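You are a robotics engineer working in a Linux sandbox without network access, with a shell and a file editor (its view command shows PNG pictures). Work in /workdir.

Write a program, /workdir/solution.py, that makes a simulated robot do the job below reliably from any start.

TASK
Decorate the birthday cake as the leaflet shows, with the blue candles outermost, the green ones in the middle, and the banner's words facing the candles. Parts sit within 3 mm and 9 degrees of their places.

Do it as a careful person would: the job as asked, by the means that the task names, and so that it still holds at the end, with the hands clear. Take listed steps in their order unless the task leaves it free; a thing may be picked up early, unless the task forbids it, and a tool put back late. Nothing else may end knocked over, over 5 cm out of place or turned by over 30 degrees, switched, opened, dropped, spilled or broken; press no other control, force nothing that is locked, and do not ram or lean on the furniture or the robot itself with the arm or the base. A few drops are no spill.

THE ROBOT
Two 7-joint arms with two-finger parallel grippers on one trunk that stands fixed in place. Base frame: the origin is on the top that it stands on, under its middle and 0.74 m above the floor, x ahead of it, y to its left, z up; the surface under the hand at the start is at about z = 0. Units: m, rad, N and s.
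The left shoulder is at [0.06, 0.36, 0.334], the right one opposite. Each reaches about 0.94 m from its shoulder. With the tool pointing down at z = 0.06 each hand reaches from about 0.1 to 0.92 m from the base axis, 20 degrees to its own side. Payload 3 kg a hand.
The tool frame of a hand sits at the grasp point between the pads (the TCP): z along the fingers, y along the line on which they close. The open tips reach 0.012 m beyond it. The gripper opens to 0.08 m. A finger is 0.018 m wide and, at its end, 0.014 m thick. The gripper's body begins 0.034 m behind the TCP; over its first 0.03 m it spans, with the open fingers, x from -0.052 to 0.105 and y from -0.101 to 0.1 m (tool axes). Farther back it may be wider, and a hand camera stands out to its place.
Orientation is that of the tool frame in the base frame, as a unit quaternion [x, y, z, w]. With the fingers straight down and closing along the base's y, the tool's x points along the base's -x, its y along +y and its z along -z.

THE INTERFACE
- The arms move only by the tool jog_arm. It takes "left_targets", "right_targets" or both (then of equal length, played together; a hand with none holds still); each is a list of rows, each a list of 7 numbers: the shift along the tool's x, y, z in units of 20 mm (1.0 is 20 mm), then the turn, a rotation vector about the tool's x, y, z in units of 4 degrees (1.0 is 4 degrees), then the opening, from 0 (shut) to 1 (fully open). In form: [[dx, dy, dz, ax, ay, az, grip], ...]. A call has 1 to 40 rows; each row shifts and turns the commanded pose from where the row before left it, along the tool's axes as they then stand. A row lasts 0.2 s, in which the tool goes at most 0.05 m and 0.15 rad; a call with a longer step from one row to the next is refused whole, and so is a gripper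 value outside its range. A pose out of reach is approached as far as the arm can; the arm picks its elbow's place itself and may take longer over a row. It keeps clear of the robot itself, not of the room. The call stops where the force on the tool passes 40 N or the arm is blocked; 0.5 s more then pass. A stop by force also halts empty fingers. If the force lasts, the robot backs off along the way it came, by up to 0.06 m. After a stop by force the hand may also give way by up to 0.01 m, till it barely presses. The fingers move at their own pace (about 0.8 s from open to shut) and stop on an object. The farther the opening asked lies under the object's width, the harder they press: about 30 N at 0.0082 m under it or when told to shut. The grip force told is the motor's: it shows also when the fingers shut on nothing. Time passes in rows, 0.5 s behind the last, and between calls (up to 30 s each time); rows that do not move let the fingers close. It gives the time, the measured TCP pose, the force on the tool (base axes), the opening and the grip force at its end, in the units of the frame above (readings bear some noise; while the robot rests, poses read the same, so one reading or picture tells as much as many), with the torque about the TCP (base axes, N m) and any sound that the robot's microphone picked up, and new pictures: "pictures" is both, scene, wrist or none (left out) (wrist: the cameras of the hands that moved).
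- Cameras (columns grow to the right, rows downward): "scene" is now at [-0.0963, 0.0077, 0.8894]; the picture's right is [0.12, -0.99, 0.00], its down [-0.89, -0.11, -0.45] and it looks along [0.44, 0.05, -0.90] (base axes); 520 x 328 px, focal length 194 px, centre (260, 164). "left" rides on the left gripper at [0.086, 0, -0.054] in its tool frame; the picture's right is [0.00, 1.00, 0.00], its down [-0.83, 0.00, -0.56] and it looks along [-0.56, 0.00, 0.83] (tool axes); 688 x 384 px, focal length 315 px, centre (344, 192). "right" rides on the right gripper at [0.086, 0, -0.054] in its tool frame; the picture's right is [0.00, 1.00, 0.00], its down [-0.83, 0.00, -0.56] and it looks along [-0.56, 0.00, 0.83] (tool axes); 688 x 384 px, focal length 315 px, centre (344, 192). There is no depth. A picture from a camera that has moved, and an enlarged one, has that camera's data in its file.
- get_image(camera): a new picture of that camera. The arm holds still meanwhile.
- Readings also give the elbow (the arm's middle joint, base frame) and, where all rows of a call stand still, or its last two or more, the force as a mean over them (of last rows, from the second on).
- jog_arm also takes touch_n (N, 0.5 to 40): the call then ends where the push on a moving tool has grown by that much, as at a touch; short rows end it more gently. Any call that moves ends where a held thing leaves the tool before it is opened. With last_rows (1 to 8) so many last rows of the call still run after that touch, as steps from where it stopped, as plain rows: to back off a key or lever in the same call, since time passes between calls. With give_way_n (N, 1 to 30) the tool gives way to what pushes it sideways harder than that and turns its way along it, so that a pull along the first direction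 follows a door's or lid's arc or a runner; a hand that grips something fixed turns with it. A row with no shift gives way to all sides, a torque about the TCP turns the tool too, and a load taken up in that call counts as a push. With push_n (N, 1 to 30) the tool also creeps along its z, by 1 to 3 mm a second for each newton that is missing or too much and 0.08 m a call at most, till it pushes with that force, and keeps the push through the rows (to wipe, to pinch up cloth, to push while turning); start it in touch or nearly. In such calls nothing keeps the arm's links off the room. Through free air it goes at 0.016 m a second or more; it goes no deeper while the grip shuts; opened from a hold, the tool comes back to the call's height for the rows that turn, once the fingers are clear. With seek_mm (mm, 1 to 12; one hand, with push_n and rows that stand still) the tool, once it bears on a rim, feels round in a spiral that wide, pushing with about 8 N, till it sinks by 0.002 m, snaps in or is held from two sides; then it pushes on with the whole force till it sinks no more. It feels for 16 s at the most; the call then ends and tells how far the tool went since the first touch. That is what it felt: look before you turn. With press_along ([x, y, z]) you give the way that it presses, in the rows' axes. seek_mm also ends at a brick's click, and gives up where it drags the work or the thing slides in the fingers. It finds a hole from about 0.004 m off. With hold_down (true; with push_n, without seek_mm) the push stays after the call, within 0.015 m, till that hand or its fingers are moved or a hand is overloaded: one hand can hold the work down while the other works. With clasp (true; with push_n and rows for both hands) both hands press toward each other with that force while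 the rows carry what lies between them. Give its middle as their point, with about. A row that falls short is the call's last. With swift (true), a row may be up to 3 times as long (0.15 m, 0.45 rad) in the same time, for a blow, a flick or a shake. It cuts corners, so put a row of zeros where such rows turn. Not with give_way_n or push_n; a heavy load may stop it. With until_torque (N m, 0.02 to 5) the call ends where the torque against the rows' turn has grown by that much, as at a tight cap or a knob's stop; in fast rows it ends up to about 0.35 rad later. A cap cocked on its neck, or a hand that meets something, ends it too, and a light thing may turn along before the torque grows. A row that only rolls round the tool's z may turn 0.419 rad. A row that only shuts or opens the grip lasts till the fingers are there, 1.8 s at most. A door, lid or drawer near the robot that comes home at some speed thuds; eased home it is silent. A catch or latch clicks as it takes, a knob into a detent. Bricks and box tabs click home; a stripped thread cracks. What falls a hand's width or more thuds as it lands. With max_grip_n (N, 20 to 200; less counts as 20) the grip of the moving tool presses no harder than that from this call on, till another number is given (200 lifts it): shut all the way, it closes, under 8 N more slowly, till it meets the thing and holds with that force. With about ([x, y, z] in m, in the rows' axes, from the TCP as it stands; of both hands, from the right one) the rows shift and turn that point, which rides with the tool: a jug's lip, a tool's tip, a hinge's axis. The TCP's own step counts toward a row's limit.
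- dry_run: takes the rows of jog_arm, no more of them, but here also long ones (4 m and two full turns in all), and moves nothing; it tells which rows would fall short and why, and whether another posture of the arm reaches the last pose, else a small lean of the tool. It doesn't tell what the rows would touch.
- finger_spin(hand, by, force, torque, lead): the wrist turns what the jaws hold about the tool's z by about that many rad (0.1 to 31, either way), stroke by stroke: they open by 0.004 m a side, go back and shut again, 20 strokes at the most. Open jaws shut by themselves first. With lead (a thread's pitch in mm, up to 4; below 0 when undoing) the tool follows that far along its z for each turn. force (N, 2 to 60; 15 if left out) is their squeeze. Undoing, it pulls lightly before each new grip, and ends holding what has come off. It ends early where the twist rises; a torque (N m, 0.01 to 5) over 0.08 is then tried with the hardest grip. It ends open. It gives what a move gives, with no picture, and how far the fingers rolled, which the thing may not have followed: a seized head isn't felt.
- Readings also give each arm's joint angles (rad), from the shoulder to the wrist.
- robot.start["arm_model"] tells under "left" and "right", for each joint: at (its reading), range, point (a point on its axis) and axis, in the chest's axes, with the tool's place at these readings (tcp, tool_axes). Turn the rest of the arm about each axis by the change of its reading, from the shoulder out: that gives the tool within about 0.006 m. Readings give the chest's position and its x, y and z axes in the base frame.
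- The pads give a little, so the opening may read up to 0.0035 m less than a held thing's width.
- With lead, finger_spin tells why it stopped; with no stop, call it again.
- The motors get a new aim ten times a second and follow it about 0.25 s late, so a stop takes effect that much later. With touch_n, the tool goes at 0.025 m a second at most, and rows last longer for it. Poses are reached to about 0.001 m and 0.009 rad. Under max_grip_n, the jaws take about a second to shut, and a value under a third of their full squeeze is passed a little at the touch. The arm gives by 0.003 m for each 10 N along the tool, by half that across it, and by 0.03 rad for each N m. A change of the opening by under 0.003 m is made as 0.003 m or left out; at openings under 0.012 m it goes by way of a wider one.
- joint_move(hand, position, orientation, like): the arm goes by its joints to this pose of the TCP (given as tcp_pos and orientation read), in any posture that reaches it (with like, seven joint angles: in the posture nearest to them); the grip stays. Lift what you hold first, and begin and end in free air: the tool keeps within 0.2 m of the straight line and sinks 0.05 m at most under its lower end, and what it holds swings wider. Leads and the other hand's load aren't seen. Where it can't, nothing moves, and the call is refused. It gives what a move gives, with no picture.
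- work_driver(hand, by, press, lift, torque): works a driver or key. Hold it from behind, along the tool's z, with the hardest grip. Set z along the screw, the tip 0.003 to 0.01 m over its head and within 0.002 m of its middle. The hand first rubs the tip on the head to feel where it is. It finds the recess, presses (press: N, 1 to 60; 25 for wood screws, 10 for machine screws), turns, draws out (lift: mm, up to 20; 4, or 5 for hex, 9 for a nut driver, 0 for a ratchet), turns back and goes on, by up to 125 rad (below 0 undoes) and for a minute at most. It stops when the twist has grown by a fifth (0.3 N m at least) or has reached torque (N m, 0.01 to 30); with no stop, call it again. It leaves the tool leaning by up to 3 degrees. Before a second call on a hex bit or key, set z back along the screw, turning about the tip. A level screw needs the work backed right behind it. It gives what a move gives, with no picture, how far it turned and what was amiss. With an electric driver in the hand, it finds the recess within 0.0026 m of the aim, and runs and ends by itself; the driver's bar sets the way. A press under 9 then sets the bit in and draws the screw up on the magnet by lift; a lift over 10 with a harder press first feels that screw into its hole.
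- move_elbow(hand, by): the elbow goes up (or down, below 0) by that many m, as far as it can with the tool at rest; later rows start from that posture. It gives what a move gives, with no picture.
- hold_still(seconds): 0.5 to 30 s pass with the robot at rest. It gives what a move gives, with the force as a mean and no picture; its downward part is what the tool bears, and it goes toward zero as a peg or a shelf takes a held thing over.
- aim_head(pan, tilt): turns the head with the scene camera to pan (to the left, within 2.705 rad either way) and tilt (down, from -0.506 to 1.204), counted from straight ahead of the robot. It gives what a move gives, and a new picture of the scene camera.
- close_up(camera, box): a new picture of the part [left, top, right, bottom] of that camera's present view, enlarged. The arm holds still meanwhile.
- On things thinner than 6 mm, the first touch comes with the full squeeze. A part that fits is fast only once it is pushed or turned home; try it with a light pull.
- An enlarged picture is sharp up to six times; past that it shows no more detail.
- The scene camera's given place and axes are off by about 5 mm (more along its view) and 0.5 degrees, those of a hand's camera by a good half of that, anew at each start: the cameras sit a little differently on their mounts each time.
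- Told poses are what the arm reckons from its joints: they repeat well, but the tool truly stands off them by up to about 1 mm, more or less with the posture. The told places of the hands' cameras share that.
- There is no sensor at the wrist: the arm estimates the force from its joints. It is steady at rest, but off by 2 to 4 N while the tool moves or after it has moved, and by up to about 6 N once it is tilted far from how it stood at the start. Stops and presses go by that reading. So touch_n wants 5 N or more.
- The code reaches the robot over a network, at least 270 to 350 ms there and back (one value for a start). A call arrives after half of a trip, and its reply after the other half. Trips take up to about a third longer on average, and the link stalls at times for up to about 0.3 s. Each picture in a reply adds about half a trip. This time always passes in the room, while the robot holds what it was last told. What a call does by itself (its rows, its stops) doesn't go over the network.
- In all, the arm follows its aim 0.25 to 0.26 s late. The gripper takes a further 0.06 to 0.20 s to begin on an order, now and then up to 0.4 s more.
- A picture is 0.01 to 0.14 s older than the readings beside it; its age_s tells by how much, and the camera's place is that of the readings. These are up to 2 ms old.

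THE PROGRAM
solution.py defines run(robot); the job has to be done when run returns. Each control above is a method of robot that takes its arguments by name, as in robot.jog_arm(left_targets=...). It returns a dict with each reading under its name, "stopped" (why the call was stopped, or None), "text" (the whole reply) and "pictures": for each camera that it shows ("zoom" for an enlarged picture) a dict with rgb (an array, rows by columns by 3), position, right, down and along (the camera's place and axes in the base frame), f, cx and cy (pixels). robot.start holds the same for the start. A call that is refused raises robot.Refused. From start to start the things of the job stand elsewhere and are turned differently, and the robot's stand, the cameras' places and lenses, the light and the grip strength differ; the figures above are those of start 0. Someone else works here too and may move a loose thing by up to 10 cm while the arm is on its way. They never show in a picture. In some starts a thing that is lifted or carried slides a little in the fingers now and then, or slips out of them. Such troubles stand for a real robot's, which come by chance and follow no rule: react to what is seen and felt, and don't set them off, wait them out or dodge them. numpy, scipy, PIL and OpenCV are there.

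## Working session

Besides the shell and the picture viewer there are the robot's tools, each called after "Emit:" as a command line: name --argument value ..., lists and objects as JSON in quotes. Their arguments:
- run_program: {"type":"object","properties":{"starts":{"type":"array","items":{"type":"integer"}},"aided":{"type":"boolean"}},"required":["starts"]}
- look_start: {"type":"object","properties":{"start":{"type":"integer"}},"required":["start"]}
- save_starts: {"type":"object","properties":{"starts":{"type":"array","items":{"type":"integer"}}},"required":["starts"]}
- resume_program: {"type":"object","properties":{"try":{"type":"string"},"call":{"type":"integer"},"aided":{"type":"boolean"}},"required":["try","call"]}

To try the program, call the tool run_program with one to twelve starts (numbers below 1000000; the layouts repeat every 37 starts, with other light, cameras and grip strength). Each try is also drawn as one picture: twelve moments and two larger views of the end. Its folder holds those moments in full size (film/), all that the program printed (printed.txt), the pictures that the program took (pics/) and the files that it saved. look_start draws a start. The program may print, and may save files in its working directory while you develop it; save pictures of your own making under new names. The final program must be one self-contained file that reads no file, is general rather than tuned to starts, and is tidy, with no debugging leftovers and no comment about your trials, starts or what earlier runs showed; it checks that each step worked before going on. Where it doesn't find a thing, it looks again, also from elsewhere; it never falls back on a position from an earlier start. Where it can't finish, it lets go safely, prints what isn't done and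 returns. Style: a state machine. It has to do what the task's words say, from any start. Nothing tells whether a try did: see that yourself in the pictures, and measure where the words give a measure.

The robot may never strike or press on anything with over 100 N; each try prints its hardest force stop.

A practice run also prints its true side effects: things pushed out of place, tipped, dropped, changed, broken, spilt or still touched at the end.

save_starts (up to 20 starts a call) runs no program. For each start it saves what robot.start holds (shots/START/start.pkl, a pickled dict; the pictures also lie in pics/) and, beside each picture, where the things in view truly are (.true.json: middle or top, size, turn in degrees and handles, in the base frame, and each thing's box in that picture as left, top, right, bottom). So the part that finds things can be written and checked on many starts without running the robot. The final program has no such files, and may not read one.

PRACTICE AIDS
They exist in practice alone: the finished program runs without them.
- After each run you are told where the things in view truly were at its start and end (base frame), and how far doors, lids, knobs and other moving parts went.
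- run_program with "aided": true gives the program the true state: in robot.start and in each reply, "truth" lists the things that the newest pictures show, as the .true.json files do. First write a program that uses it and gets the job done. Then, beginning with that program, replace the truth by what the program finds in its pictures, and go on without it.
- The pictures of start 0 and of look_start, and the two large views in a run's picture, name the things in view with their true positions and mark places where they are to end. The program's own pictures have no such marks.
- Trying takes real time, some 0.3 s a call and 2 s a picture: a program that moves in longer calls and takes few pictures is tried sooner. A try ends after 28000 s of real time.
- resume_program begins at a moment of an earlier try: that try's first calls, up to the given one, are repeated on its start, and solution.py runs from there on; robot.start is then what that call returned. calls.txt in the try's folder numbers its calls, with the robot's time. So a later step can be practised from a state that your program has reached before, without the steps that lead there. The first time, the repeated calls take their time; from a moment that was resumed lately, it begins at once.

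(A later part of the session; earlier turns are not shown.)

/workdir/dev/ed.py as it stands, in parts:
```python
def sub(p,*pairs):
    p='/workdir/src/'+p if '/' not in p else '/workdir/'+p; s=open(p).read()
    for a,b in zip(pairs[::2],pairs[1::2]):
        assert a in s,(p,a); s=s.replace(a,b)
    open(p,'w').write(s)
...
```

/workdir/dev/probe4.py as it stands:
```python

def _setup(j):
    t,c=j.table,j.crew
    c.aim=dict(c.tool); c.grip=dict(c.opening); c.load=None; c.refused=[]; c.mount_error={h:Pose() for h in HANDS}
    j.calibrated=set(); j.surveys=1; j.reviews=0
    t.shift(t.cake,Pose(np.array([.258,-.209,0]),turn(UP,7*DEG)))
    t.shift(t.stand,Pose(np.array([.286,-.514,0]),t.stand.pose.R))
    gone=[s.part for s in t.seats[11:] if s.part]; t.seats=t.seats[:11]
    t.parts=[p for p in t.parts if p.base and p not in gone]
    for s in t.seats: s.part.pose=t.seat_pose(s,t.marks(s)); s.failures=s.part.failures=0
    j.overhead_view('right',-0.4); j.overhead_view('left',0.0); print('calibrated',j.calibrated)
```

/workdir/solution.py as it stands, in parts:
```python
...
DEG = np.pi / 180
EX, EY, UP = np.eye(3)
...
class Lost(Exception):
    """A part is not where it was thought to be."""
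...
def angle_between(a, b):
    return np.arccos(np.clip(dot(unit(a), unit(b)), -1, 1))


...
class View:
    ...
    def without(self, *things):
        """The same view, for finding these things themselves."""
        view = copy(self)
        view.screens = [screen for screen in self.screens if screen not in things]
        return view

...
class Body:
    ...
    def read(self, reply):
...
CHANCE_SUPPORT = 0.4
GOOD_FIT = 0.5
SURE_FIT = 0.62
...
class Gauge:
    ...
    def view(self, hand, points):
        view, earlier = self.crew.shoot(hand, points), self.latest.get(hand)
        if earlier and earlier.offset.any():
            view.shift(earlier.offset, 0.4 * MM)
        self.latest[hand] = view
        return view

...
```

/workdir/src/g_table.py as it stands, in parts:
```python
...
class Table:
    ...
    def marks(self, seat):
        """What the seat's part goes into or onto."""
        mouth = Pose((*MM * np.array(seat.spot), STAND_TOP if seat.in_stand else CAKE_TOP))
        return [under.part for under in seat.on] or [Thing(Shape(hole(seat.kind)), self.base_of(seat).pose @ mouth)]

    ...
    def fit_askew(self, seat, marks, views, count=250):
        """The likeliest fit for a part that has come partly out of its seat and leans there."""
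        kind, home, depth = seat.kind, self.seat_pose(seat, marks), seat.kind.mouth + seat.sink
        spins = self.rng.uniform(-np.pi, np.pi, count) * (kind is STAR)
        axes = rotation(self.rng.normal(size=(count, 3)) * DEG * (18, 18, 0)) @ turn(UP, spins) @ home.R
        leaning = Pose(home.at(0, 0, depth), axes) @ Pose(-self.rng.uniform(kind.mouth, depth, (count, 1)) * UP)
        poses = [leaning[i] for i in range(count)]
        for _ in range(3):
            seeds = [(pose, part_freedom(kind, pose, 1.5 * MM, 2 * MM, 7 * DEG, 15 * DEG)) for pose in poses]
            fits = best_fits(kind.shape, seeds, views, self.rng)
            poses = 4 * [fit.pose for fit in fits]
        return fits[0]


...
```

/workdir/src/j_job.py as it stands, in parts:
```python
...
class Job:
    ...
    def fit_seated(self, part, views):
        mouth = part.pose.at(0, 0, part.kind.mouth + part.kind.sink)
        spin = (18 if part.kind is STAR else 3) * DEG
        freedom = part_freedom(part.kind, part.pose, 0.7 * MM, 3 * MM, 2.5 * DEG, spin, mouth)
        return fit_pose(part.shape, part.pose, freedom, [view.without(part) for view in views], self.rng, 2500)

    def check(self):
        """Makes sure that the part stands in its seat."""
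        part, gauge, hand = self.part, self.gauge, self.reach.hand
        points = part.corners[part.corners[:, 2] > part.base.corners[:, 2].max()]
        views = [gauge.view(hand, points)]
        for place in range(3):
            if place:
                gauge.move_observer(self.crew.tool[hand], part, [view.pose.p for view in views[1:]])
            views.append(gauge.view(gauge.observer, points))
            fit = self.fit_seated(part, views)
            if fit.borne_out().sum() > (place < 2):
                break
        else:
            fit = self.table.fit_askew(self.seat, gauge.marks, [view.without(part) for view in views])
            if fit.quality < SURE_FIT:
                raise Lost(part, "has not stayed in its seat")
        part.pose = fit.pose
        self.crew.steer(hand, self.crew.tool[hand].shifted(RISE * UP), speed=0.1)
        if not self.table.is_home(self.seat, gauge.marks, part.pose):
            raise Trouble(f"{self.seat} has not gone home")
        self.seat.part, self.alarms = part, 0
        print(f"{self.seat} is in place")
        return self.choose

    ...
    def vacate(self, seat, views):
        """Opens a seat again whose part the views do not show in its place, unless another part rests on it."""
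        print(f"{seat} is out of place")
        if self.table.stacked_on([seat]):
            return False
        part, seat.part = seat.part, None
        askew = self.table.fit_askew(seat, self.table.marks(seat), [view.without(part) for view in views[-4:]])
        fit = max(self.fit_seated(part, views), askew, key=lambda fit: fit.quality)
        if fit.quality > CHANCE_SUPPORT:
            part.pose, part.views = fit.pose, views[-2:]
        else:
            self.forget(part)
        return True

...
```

```bash
cd /workdir; cp /tmp/solution_028.py solution.py; d=$(ls -d runs/* | tail -1); echo $d; grep -v "^    \[" $d/log.txt | cut -c1-200 | grep -v "rose q\|post q\|banner q\|pads q" | head -110
```

```text
runs/033_start160
calibrated {'right', 'left'}
== review call=10 t=1044 real=48 cpu=18 pics=6 seat=the white candle holder at (50.2, -50.2) mm
PERCHED
  fit#9 fit_seated star q=0.76 sup=[0.76] seen=[146] strain=1.6 d=[ 0.6 -0.2 -2.3] rot=2.5 at=[ 193.2 -168.8  203.7] tilt=2.5
  fit#10 fit_seated star q=0.25 sup=[0.25] seen=[152] strain=1.2 d=[0.2 0.4 0.1] rot=14.4 at=[ 311.9 -153.6  206.1] tilt=1.9
  fit#11 fit_seated candle holder q=0.61 sup=[0.61] seen=[82] strain=1.5 d=[ 0.1 -0.1 -3.3] rot=1.2 at=[ 192.3 -235.7   80.2] tilt=1.2
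  fit#12 fit_seated candle holder q=0.35 sup=[0.35] seen=[81] strain=1.2 d=[ 0.1 -0.1 -2.6] rot=1.0 at=[ 214.4 -265.    80.9] tilt=1.0
  fit#13 fit_seated candle holder q=0.18 sup=[0.18] seen=[81] strain=1.0 d=[0.1 0.3 0.2] rot=0.9 at=[ 248.2 -279.    83.7] tilt=0.9
  fit#14 fit_seated star q=0.36 sup=[0.36] seen=[130] strain=2.9 d=[1.  0.5 3.7] rot=6.9 at=[ 312.7 -153.6  209.7] tilt=5.2
  fit#15 fit_seated candle holder q=0.72 sup=[0.72] seen=[49] strain=0.2 d=[0.  0.  0.2] rot=0.2 at=[ 214.3 -264.9   83.7] tilt=0.2
  fit#16 fit_seated candle holder q=0.24 sup=[0.24] seen=[83] strain=1.1 d=[-0.2  0.1 -1.4] rot=1.3 at=[ 247.9 -279.3   82.1] tilt=1.3
  fit#17 fit_seated star q=0.33 sup=[0.33] seen=[130] strain=2.6 d=[ 0.2 -0.  -6.5] rot=8.3 at=[ 311.9 -154.1  199.5] tilt=0.8
  fit#18 fit_seated candle holder q=0.26 sup=[0.26] seen=[82] strain=2.5 d=[ 0.2 -0.3  2.8] rot=3.3 at=[ 248.3 -279.7   86.3] tilt=3.3
  fit#19 fit_seated star q=0.15 sup=[0.15] seen=[128] strain=2.3 d=[ 0.3 -0.3  0.6] rot=29.4 at=[ 312.  -154.3  206.6] tilt=0.8
  fit#20 fit_seated candle holder q=0.19 sup=[0.19] seen=[88] strain=2.4 d=[-0.2 -0.4 -4.8] rot=0.8 at=[ 247.9 -279.8   78.7] tilt=0.8
  fit#21 fit_seated star q=0.19 sup=[0.19] seen=[143] strain=2.0 d=[-0.1 -0.3  1.1] rot=29.1 at=[ 311.6 -154.4  207.1] tilt=2.7
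  fit#22 fit_seated candle holder q=0.17 sup=[0.17] seen=[79] strain=0.9 d=[0.1 0.1 2.1] rot=0.5 at=[ 248.2 -279.2   85.6] tilt=0.5
  fit#23 fit_seated star q=0.40 sup=[0.4] seen=[122] strain=2.2 d=[ 0.2 -0.9  1.9] rot=6.0 at=[ 311.9 -154.9  207.9] tilt=4.0
  fit#24 fit_seated candle holder q=0.39 sup=[0.39] seen=[88] strain=3.3 d=[-0.3 -0.3  8.2] rot=1.8 at=[ 247.8 -279.6   91.7] tilt=1.8
the white candle holder at (-18.4, -68.6) mm is out of place
  fit#25 fit_askew candle holder q=0.80 sup=[0.79, 0.84, 0.83, 0.73] seen=[128, 112, 113, 119] strain=4.4 d=[0. 0. 0.] rot=0.0 at=[ 238.8 -279.9   98. ] tilt=68.2
  fit#26 fit_askew candle holder q=0.80 sup=[0.8, 0.83, 0.86, 0.72] seen=[128, 112, 127, 118] strain=1.4 d=[0. 0. 0.] rot=0.0 at=[ 238.8 -279.9   97.4] tilt=68.3
  fit#27 fit_askew candle holder q=0.80 sup=[0.79, 0.85, 0.86, 0.72] seen=[128, 111, 128, 119] strain=1.3 d=[0. 0. 0.] rot=0.0 at=[ 238.8 -279.8   97.2] tilt=68.3
  fit#28 fit_seated candle holder q=0.25 sup=[0.19, 0.32, 0.23, 0.17, 0.22, 0.37] seen=[87, 85, 95, 88, 90, 93] strain=4.3 d=[ 0.3 -0.2 10.3] rot=4.9 at=[ 248.4 -279.5   93.8] tilt=4.9
the yellow star at (60, 48) mm is out of place
  fit#29 fit_askew star q=0.63 sup=[0.59, 0.67, 0.69, 0.57] seen=[144, 124, 150, 125] strain=5.1 d=[0. 0. 0.] rot=0.0 at=[ 319.  -158.4  205.4] tilt=30.0
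  fit#30 fit_askew star q=0.63 sup=[0.58, 0.67, 0.69, 0.58] seen=[143, 124, 150, 125] strain=3.4 d=[0. 0. 0.] rot=0.0 at=[ 319.8 -158.6  205.3] tilt=29.9
  fit#31 fit_askew star q=0.63 sup=[0.58, 0.68, 0.7, 0.57] seen=[140, 123, 148, 125] strain=3.2 d=[0. 0. 0.] rot=0.0 at=[ 320.3 -158.4  205.4] tilt=30.0
  fit#32 fit_seated star q=0.19 sup=[0.12, 0.15, 0.18, 0.18, 0.21, 0.31] seen=[155, 124, 134, 139, 153, 124] strain=3.5 d=[-0.2 -0.8 -7. ] rot=8.0 at=[ 311.5 -154.8  199. ] tilt=1.2
== choose call=32 t=1102 real=184 cpu=95 pics=12 seat=the yellow star at (60, 48) mm
== plan call=32 t=1102 real=184 cpu=96 pics=12 seat=the yellow star at (60, 48) mm
== approach call=32 t=1102 real=185 cpu=96 pics=12 seat=the yellow star at (60, 48) mm
  reach left w=6 lean=0 cost=0.3 at=[ 324.1 -160.1  212.5] z=[-0.45, 0.21, -0.87]
  fit#33 measure_part star q=0.68 sup=[0.72, 0.67, 0.65] seen=[129, 151, 125] strain=2.2 d=[-0.3 -0.   1. ] rot=2.9 at=[ 320.  -158.4  206.4] tilt=29.9
  fit#34 measure_part star q=0.69 sup=[0.73, 0.72, 0.66, 0.65] seen=[129, 123, 151, 125] strain=2.0 d=[ 0.  -0.3  0.3] rot=0.1 at=[ 320.  -158.7  206.7] tilt=29.9
== carry call=43 t=1153 real=243 cpu=98 pics=15 seat=the yellow star at (60, 48) mm
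  fit#35 measure_held star q=0.77 sup=[0.77] seen=[87] strain=0.9 d=[-0.3 -0.1  1. ] rot=1.4 at=[ 319.2 -158.1  287.4] tilt=28.6
== align call=44 t=1153 real=245 cpu=99 pics=16 seat=the yellow star at (60, 48) mm
  reach left w=6 lean=1 cost=0.1 at=[ 310.6 -154.2  215.5] z=[0.02, 0.0, -1.0]
  stay pink 35 1.00
  fit#37 measure_held star q=0.53 sup=[0.62, 0.46] seen=[74, 100] strain=1.4 d=[-1.1 -0.4 -1.1] rot=0.8 at=[ 310.3 -154.4  286.1] tilt=1.2
  fit#38 measure_held star q=0.53 sup=[0.62, 0.45] seen=[75, 100] strain=0.9 d=[-1.1 -0.4 -1.1] rot=1.0 at=[ 310.3 -154.4  286.1] tilt=1.2
  fit#40 measure_held star q=0.63 sup=[0.67, 0.59] seen=[87, 79] strain=1.3 d=[0.5 0.4 0.4] rot=0.0 at=[ 313.4 -152.   221.5] tilt=1.0
== insert call=53 t=1168 real=291 cpu=102 pics=22 seat=the yellow star at (60, 48) mm
== check call=60 t=1180 real=308 cpu=102 pics=22 seat=the yellow star at (60, 48) mm
  fit#41 fit_seated star q=0.70 sup=[0.74, 0.67] seen=[126, 153] strain=2.3 d=[ 0.4  0.5 -1.6] rot=0.0 at=[ 312.5 -151.6  204.6] tilt=0.8
the yellow star at (60, 48) mm is in place
  truth [('gold star', [312.0, -152.0, 205.0], 1, 7.0)] mine [ 312.5 -151.6  204.6]
== choose call=63 t=1183 real=313 cpu=102 pics=24 seat=the yellow star at (60, 48) mm
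== plan call=63 t=1183 real=321 cpu=110 pics=24 seat=the white candle holder at (-18.4, -68.6) mm
no hand gets at the candle holder
!! TROUBLE
== recover call=63 t=1183 real=322 cpu=111 pics=24 seat=the white candle holder at (-18.4, -68.6) mm
== choose call=63 t=1183 real=322 cpu=111 pics=24 seat=the white candle holder at (-18.4, -68.6) mm
== plan call=63 t=1183 real=343 cpu=132 pics=24 seat=the white candle holder at (-18.4, -68.6) mm
no hand gets at the candle holder
!! TROUBLE
== recover call=63 t=1183 real=344 cpu=133 pics=24 seat=the white candle holder at (-18.4, -68.6) mm
== choose call=63 t=1183 real=344 cpu=133 pics=24 seat=the white candle holder at (-18.4, -68.6) mm
== plan call=63 t=1183 real=366 cpu=155 pics=24 seat=the white candle holder at (-18.4, -68.6) mm
no hand gets at the candle holder
!! TROUBLE
== recover call=63 t=1183 real=368 cpu=157 pics=24 seat=the white candle holder at (-18.4, -68.6) mm
== survey call=63 t=1183 real=368 cpu=157 pics=24 seat=the white candle holder at (-18.4, -68.6) mm
  fit#42 fit_cake hole q=0.53 sup=[0.53] seen=[1289] strain=2.4 d=[0. 0. 0.] rot=0.0 at=[ 259.5 -212.   136. ] tilt=0.0
  fit#43 refit_board board q=0.95 sup=[0.96, 0.93, 0.0] seen=[763, 354, 0] strain=2.9 d=[-1.1 -5.1  0.5] rot=1.2 at=[ 284.2 -513.3   12.5] tilt=0.0
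  fit#44 other_board board q=0.91 sup=[0.81, 0.94, 0.93] seen=[453, 748, 780] strain=2.6 d=[0. 0. 0.] rot=0.0 at=[355.   54.6  15.7] tilt=0.0
== choose call=70 t=1228 real=424 cpu=165 pics=28 seat=the white candle holder at (-18.4, -68.6) mm
== plan call=70 t=1228 real=447 cpu=188 pics=28 seat=the white candle holder at (-18.4, -68.6) mm
no hand gets at the candle holder
!! TROUBLE
== recover call=70 t=1228 real=449 cpu=189 pics=28 seat=the white candle holder at (-18.4, -68.6) mm
== choose call=70 t=1228 real=449 cpu=189 pics=28 seat=the white candle holder at (-18.4, -68.6) mm
== plan call=70 t=1228 real=470 cpu=211 pics=28 seat=the white candle holder at (-18.4, -68.6) mm
no hand gets at the candle holder
!! TROUBLE
== recover call=70 t=1228 real=472 cpu=212 pics=28 seat=the white candle holder at (-18.4, -68.6) mm
== choose call=70 t=1228 real=472 cpu=212 pics=28 seat=the white candle holder at (-18.4, -68.6) mm
== plan call=70 t=1228 real=489 cpu=229 pics=28 seat=the white candle holder at (-18.4, -68.6) mm
no hand gets at the candle holder
!! TROUBLE
```

```bash
cd /workdir; python - <<'E'
exec(open('/workdir/dev/ed.py').read())
sub('g_table.py','''        """The likeliest fit for a part that has come partly out of its seat and leans there."""''',
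'''        """The likeliest fit for a part that has come partly out of its seat and leans there; None if it has toppled."""''',
'''            poses = 4 * [fit.pose for fit in fits]
        return fits[0]
''','''            poses = 4 * [fit.pose for fit in fits]
        return fits[0] if angle_between(poses[0].z, UP) < 45 * DEG else None
''')
sub('j_job.py','''            if fit.quality < SURE_FIT:
                raise Lost(part, "has not stayed in its seat")
''','''            if not fit or fit.quality < SURE_FIT:
                raise Lost(part, "has not stayed in its seat")
''','''        askew = self.table.fit_askew(seat, self.table.marks(seat), [view.without(part) for view in views[-4:]])
        fit = max(self.fit_seated(part, views), askew, key=lambda fit: fit.quality)
        if fit.quality > CHANCE_SUPPORT:
''','''        fit = self.fit_seated(part, views)
        if fit.quality < GOOD_FIT:
            fit = self.table.fit_askew(seat, self.table.marks(seat), [view.without(part) for view in views[-4:]])
        if fit and fit.quality > CHANCE_SUPPORT:
''')
E
cat src/*.py > /tmp/plain.py; python dev/lint.py /tmp/plain.py
(cat src/*.py; echo; cat dev/hooks.py dev/probe4.py; echo "DEV=dict(state='/workdir/runs/023_start86/states/0626_choose.pkl',enter='review',troubles=5,real=600,setup=_setup,save=())") > solution.py; python -m py_compile solution.py && echo ok
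```

```text
ok
```

Emit:
resume_program --try "028_start160" --call 502 --aided true

```text
start 160: the program ran to its end; ended at 1308 s after 93 calls; force stops 0; side effects: none; picture: runs/034_start160/film.png
truly, at the start (base frame, m): birthday cake middle [0.258, -0.209, 0.047], turned 7.0 degrees; sugar rose middle [0.416, 0.196, 0.02], turned 134.0 degrees; sugar rose middle [0.504, 0.049, 0.021], turned -3.0 degrees; sugar rose middle [0.121, 0.211, 0.021], turned 30.0 degrees; candle holder middle [0.401, -0.133, 0.013], turned -64.0 degrees; candle holder middle [0.452, -0.204, 0.008], turned -55.0 degrees; candle holder middle [0.501, -0.194, 0.008], turned -31.0 degrees; candle holder middle [0.128, 0.109, 0.008], turned -105.0 degrees; green candle middle [0.273, -0.452, 0.043], turned -96.0 degrees; striped banner post middle [0.362, -0.445, 0.081], turned -96.0 degrees; striped banner post middle [0.345, -0.595, 0.081], turned -96.0 degrees; birthday banner middle [0.312, -0.517, 0.038], turned -96.0 degrees; gold star middle [0.359, -0.494, 0.048], turned -96.0 degrees; gold star middle [0.352, -0.549, 0.048], turned -96.0 degrees; candle stand middle [0.286, -0.514, 0.026], turned -96.0 degrees; cake leaflet middle [0.644, -0.273, 0.133], turned -90.0 degrees
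truly, at the end (base frame, m): birthday cake middle [0.258, -0.209, 0.047], turned 7.0 degrees; sugar rose middle [0.291, -0.197, 0.086], turned 122.0 degrees; sugar rose middle [0.26, -0.223, 0.086], turned -6.0 degrees; sugar rose middle [0.224, -0.205, 0.086], turned -172.0 degrees; candle holder middle [0.248, -0.28, 0.084], turned 101.0 degrees; candle holder middle [0.214, -0.264, 0.084], turned -20.0 degrees; candle holder middle [0.452, -0.204, 0.008], turned -55.0 degrees; candle holder middle [0.501, -0.194, 0.008], turned -31.0 degrees; candle holder middle [0.128, 0.109, 0.008], turned -105.0 degrees; candle holder middle [0.192, -0.235, 0.084], turned 25.0 degrees; blue candle middle [0.266, -0.512, 0.043], turned -96.0 degrees; yellow candle middle [0.228, -0.447, 0.043], turned -96.0 degrees; green candle middle [0.215, -0.566, 0.043], turned -96.0 degrees; green candle middle [0.273, -0.452, 0.043], turned -96.0 degrees; yellow candle middle [0.259, -0.571, 0.043], turned -96.0 degrees; blue candle middle [0.221, -0.507, 0.043], turned -96.0 degrees
done 11 t=1308 real=484 cpu=137 []
```

```bash
cd /workdir; cp /tmp/solution_028.py solution.py; d=$(ls -d runs/* | tail -1); echo $d; grep -v "^    \[" $d/log.txt | cut -c1-200 | grep -v "pads q\|fit_seated" | head -70
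```

```text
runs/034_start160
calibrated {'left', 'right'}
== review call=10 t=1044 real=44 cpu=17 pics=6 seat=the white candle holder at (50.2, -50.2) mm
the white candle holder at (-18.4, -68.6) mm is out of place
  fit#20 fit_askew candle holder q=0.72 sup=[0.92, 0.09, 0.88, 0.87] seen=[121, 89, 80, 131] strain=3.4 d=[0. 0. 0.] rot=0.0 at=[ 238.8 -279.2   96.6] tilt=68.2
  fit#21 fit_askew candle holder q=0.72 sup=[0.92, 0.08, 0.88, 0.87] seen=[121, 89, 80, 131] strain=1.9 d=[0. 0. 0.] rot=0.0 at=[ 238.6 -279.2   96.6] tilt=68.2
  fit#22 fit_askew candle holder q=0.72 sup=[0.92, 0.08, 0.88, 0.87] seen=[121, 88, 80, 131] strain=1.7 d=[0. 0. 0.] rot=0.0 at=[ 238.5 -279.2   96.5] tilt=68.2
== choose call=30 t=1115 real=159 cpu=78 pics=12 seat=the white candle holder at (50.2, -50.2) mm
== search call=30 t=1115 real=159 cpu=78 pics=12 seat=the white candle holder at (-18.4, -68.6) mm
  fit#23 fit_loose candle holder q=0.93 sup=[0.93] seen=[114] strain=1.5 d=[0. 0. 0.] rot=0.0 at=[ 238.5 -278.7   94.9] tilt=67.6
== choose call=33 t=1148 real=193 cpu=82 pics=14 seat=the white candle holder at (-18.4, -68.6) mm
== plan call=33 t=1148 real=200 cpu=89 pics=14 seat=the white candle holder at (-18.4, -68.6) mm
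== approach call=33 t=1148 real=213 cpu=102 pics=14 seat=the white candle holder at (-18.4, -68.6) mm
  reach left w=50 lean=80 cost=2.5 at=[ 233.1 -278.6  107.5] z=[-0.23, -0.05, -0.97]
  stay pink 18 0.94
  fit#24 measure_part candle holder q=0.91 sup=[0.9, 0.92] seen=[101, 114] strain=1.6 d=[-1.   0.1  0.8] rot=0.4 at=[ 237.4 -278.8   95.4] tilt=68.1
  fit#25 measure_part candle holder q=0.91 sup=[0.9, 0.92, 0.92] seen=[101, 94, 114] strain=2.1 d=[-0.4 -0.3  1.1] rot=0.1 at=[ 237.2 -279.2   95.7] tilt=67.9
== drag call=44 t=1197 real=274 cpu=110 pics=17 seat=the white candle holder at (-18.4, -68.6) mm
  fit#26 fit_loose candle holder q=0.94 sup=[0.94] seen=[100] strain=1.3 d=[0. 0. 0.] rot=0.0 at=[ 440.6 -304.2    7.9] tilt=68.2
== choose call=50 t=1221 real=327 cpu=116 pics=19 seat=the white candle holder at (-18.4, -68.6) mm
== plan call=50 t=1221 real=333 cpu=122 pics=19 seat=the white candle holder at (-18.4, -68.6) mm
== approach call=50 t=1221 real=334 cpu=123 pics=19 seat=the white candle holder at (-18.4, -68.6) mm
  reach right w=14 lean=66 cost=3.4 at=[ 423.9 -306.9   17.9] z=[0.03, 0.06, -1.0]
  fit#27 measure_part candle holder q=0.93 sup=[0.93, 0.93] seen=[93, 101] strain=0.9 d=[ 0.3 -0.2  0.4] rot=0.3 at=[ 441.  -304.4    8.1] tilt=68.5
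  fit#28 measure_part candle holder q=0.93 sup=[0.93, 0.94, 0.93] seen=[93, 86, 101] strain=1.2 d=[-0.2 -0.3  0.5] rot=0.1 at=[ 441.1 -304.6    8.2] tilt=68.5
== carry call=63 t=1256 real=378 cpu=124 pics=22 seat=the white candle holder at (-18.4, -68.6) mm
  fit#29 measure_held candle holder q=0.91 sup=[0.91] seen=[42] strain=0.4 d=[-0.1  0.1  0.5] rot=0.0 at=[ 441.2 -304.4   88.5] tilt=68.6
== align call=64 t=1256 real=380 cpu=125 pics=23 seat=the white candle holder at (-18.4, -68.6) mm
  reach right w=14 lean=66 cost=2.2 at=[ 248.9 -280.8  105.6] z=[-0.41, 0.81, -0.41]
  stay pink 28 0.96
  stay pink 22 1.00
  fit#30 register hole q=0.84 sup=[0.0, 0.84] seen=[0, 12] strain=0.7 d=[-1.2 -0.2  0.2] rot=0.0 at=[ 246.9 -279.6   86.2] tilt=0.0
  fit#31 measure_held candle holder q=0.85 sup=[0.84, 0.85] seen=[44, 53] strain=1.1 d=[-0.6  0.2 -1.4] rot=0.0 at=[ 247.3 -279.2  164.4] tilt=0.6
  fit#32 register hole q=0.70 sup=[0.0, 0.7] seen=[0, 12] strain=0.2 d=[ 0. -0.  0.] rot=0.0 at=[ 246.9 -279.6   86.2] tilt=0.0
  fit#33 measure_held candle holder q=0.83 sup=[0.83, 0.82] seen=[46, 34] strain=0.4 d=[0.1 0.3 0.1] rot=0.0 at=[ 247.1 -279.2  110.4] tilt=0.8
  fit#34 register hole q=0.77 sup=[0.0, 0.7, 0.83] seen=[0, 12, 12] strain=0.4 d=[-0.  0.  0.] rot=0.0 at=[ 246.9 -279.6   86.3] tilt=0.0
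  fit#35 measure_held candle holder q=0.86 sup=[0.87, 0.76, 0.91] seen=[48, 34, 68] strain=0.7 d=[-0.  -0.4 -0.4] rot=0.0 at=[ 246.9 -280.   110.3] tilt=1.0
== insert call=77 t=1279 real=439 cpu=132 pics=30 seat=the white candle holder at (-18.4, -68.6) mm
== check call=84 t=1291 real=462 cpu=132 pics=30 seat=the white candle holder at (-18.4, -68.6) mm
the white candle holder at (-18.4, -68.6) mm is in place
  truth [('candle holder', [248.0, -280.0, 84.0], 0, 101.0)] mine [ 247.6 -280.    83.5]
== choose call=87 t=1294 real=467 cpu=132 pics=32 seat=the white candle holder at (-18.4, -68.6) mm
== review call=87 t=1294 real=467 cpu=132 pics=32 seat=the white candle holder at (-18.4, -68.6) mm
== finish call=90 t=1298 real=475 cpu=136 pics=33 seat=the white candle holder at (-18.4, -68.6) mm
```

```bash
cd /workdir; cat src/*.py > solution.py; python dev/lint.py solution.py; python -m py_compile solution.py && echo compiled; rm -rf /tmp/src_b35; cp -r src /tmp/src_b35; cp solution.py /tmp/solution_035.py; diff /tmp/solution_028.py solution.py; grep -n "open(\|pickle\|DEV\|truth" solution.py
```

```text
compiled
1285a1286
> BERTH = 0.02
1412a1414,1418
>     def berth(self):
>         """The parts on the cake, swollen by the extra room that a passing arm leaves them where it can."""
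>         balls = [moved_balls(seat.part.pose, seat.part.shape.balls[::3]) for seat in self.seats if seat.part]
>         return replace(open_space(), balls=np.concatenate([NO_BALLS, *balls]) + (0, 0, 0, BERTH))
> 
1635a1642,1654
>     def fit_askew(self, seat, marks, views, count=250):
>         """The likeliest fit for a part that has come partly out of its seat and leans there; None if it has toppled."""
>         kind, home, depth = seat.kind, self.seat_pose(seat, marks), seat.kind.mouth + seat.sink
>         spins = self.rng.uniform(-np.pi, np.pi, count) * (kind is STAR)
>         axes = rotation(self.rng.normal(size=(count, 3)) * DEG * (18, 18, 0)) @ turn(UP, spins) @ home.R
>         leaning = Pose(home.at(0, 0, depth), axes) @ Pose(-self.rng.uniform(kind.mouth, depth, (count, 1)) * UP)
>         poses = [leaning[i] for i in range(count)]
>         for _ in range(3):
>             seeds = [(pose, part_freedom(kind, pose, 1.5 * MM, 2 * MM, 7 * DEG, 15 * DEG)) for pose in poses]
>             fits = best_fits(kind.shape, seeds, views, self.rng)
>             poses = 4 * [fit.pose for fit in fits]
>         return fits[0] if angle_between(poses[0].z, UP) < 45 * DEG else None
> 
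1928c1947,1949
<         route = find_route(spaces, hand, self.q[hand], goal, self.opening[hand], self.load_balls(hand), self.rng)
---
>         trip = hand, self.q[hand], goal, self.opening[hand], self.load_balls(hand), self.rng
>         route = find_route(spaces, *trip)
>         route = route and (find_route([*spaces, self.table.berth()], *trip) or route)
2306,2307c2327,2328
<             spin = 25 * DEG if kind is STAR else None
<             freedom = part_freedom(kind, part.pose, 2 * MM, 0.5 * MM, 1.5 * DEG, spin, part.pose.p)
---
>             spin, play = 25 * DEG if kind is STAR else None, 3 if angle_between(part.pose.z, UP) > 8 * DEG else 1
>             freedom = part_freedom(kind, part.pose, 2 * MM, 0.5 * MM * play, 1.5 * DEG * play, spin, part.pose.p)
2551c2572,2574
<             raise Lost(part, "has not stayed in its seat")
---
>             fit = self.table.fit_askew(self.seat, gauge.marks, [view.without(part) for view in views])
>             if not fit or fit.quality < SURE_FIT:
>                 raise Lost(part, "has not stayed in its seat")
2593,2594c2616,2619
<         if fit.quality > CHANCE_SUPPORT:
<             part.pose = fit.pose
---
>         if fit.quality < GOOD_FIT:
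>             fit = self.table.fit_askew(seat, self.table.marks(seat), [view.without(part) for view in views[-4:]])
>         if fit and fit.quality > CHANCE_SUPPORT:
>             part.pose, part.views = fit.pose, views[-2:]
529:    def is_open(a, b):
536:            if is_open(tree[i][-1], via):
542:        last = next((i for i in range(len(path) - 1, 1, -1) if is_open(path[0], path[i])), 1)
545:    if is_open(start, goal):
```

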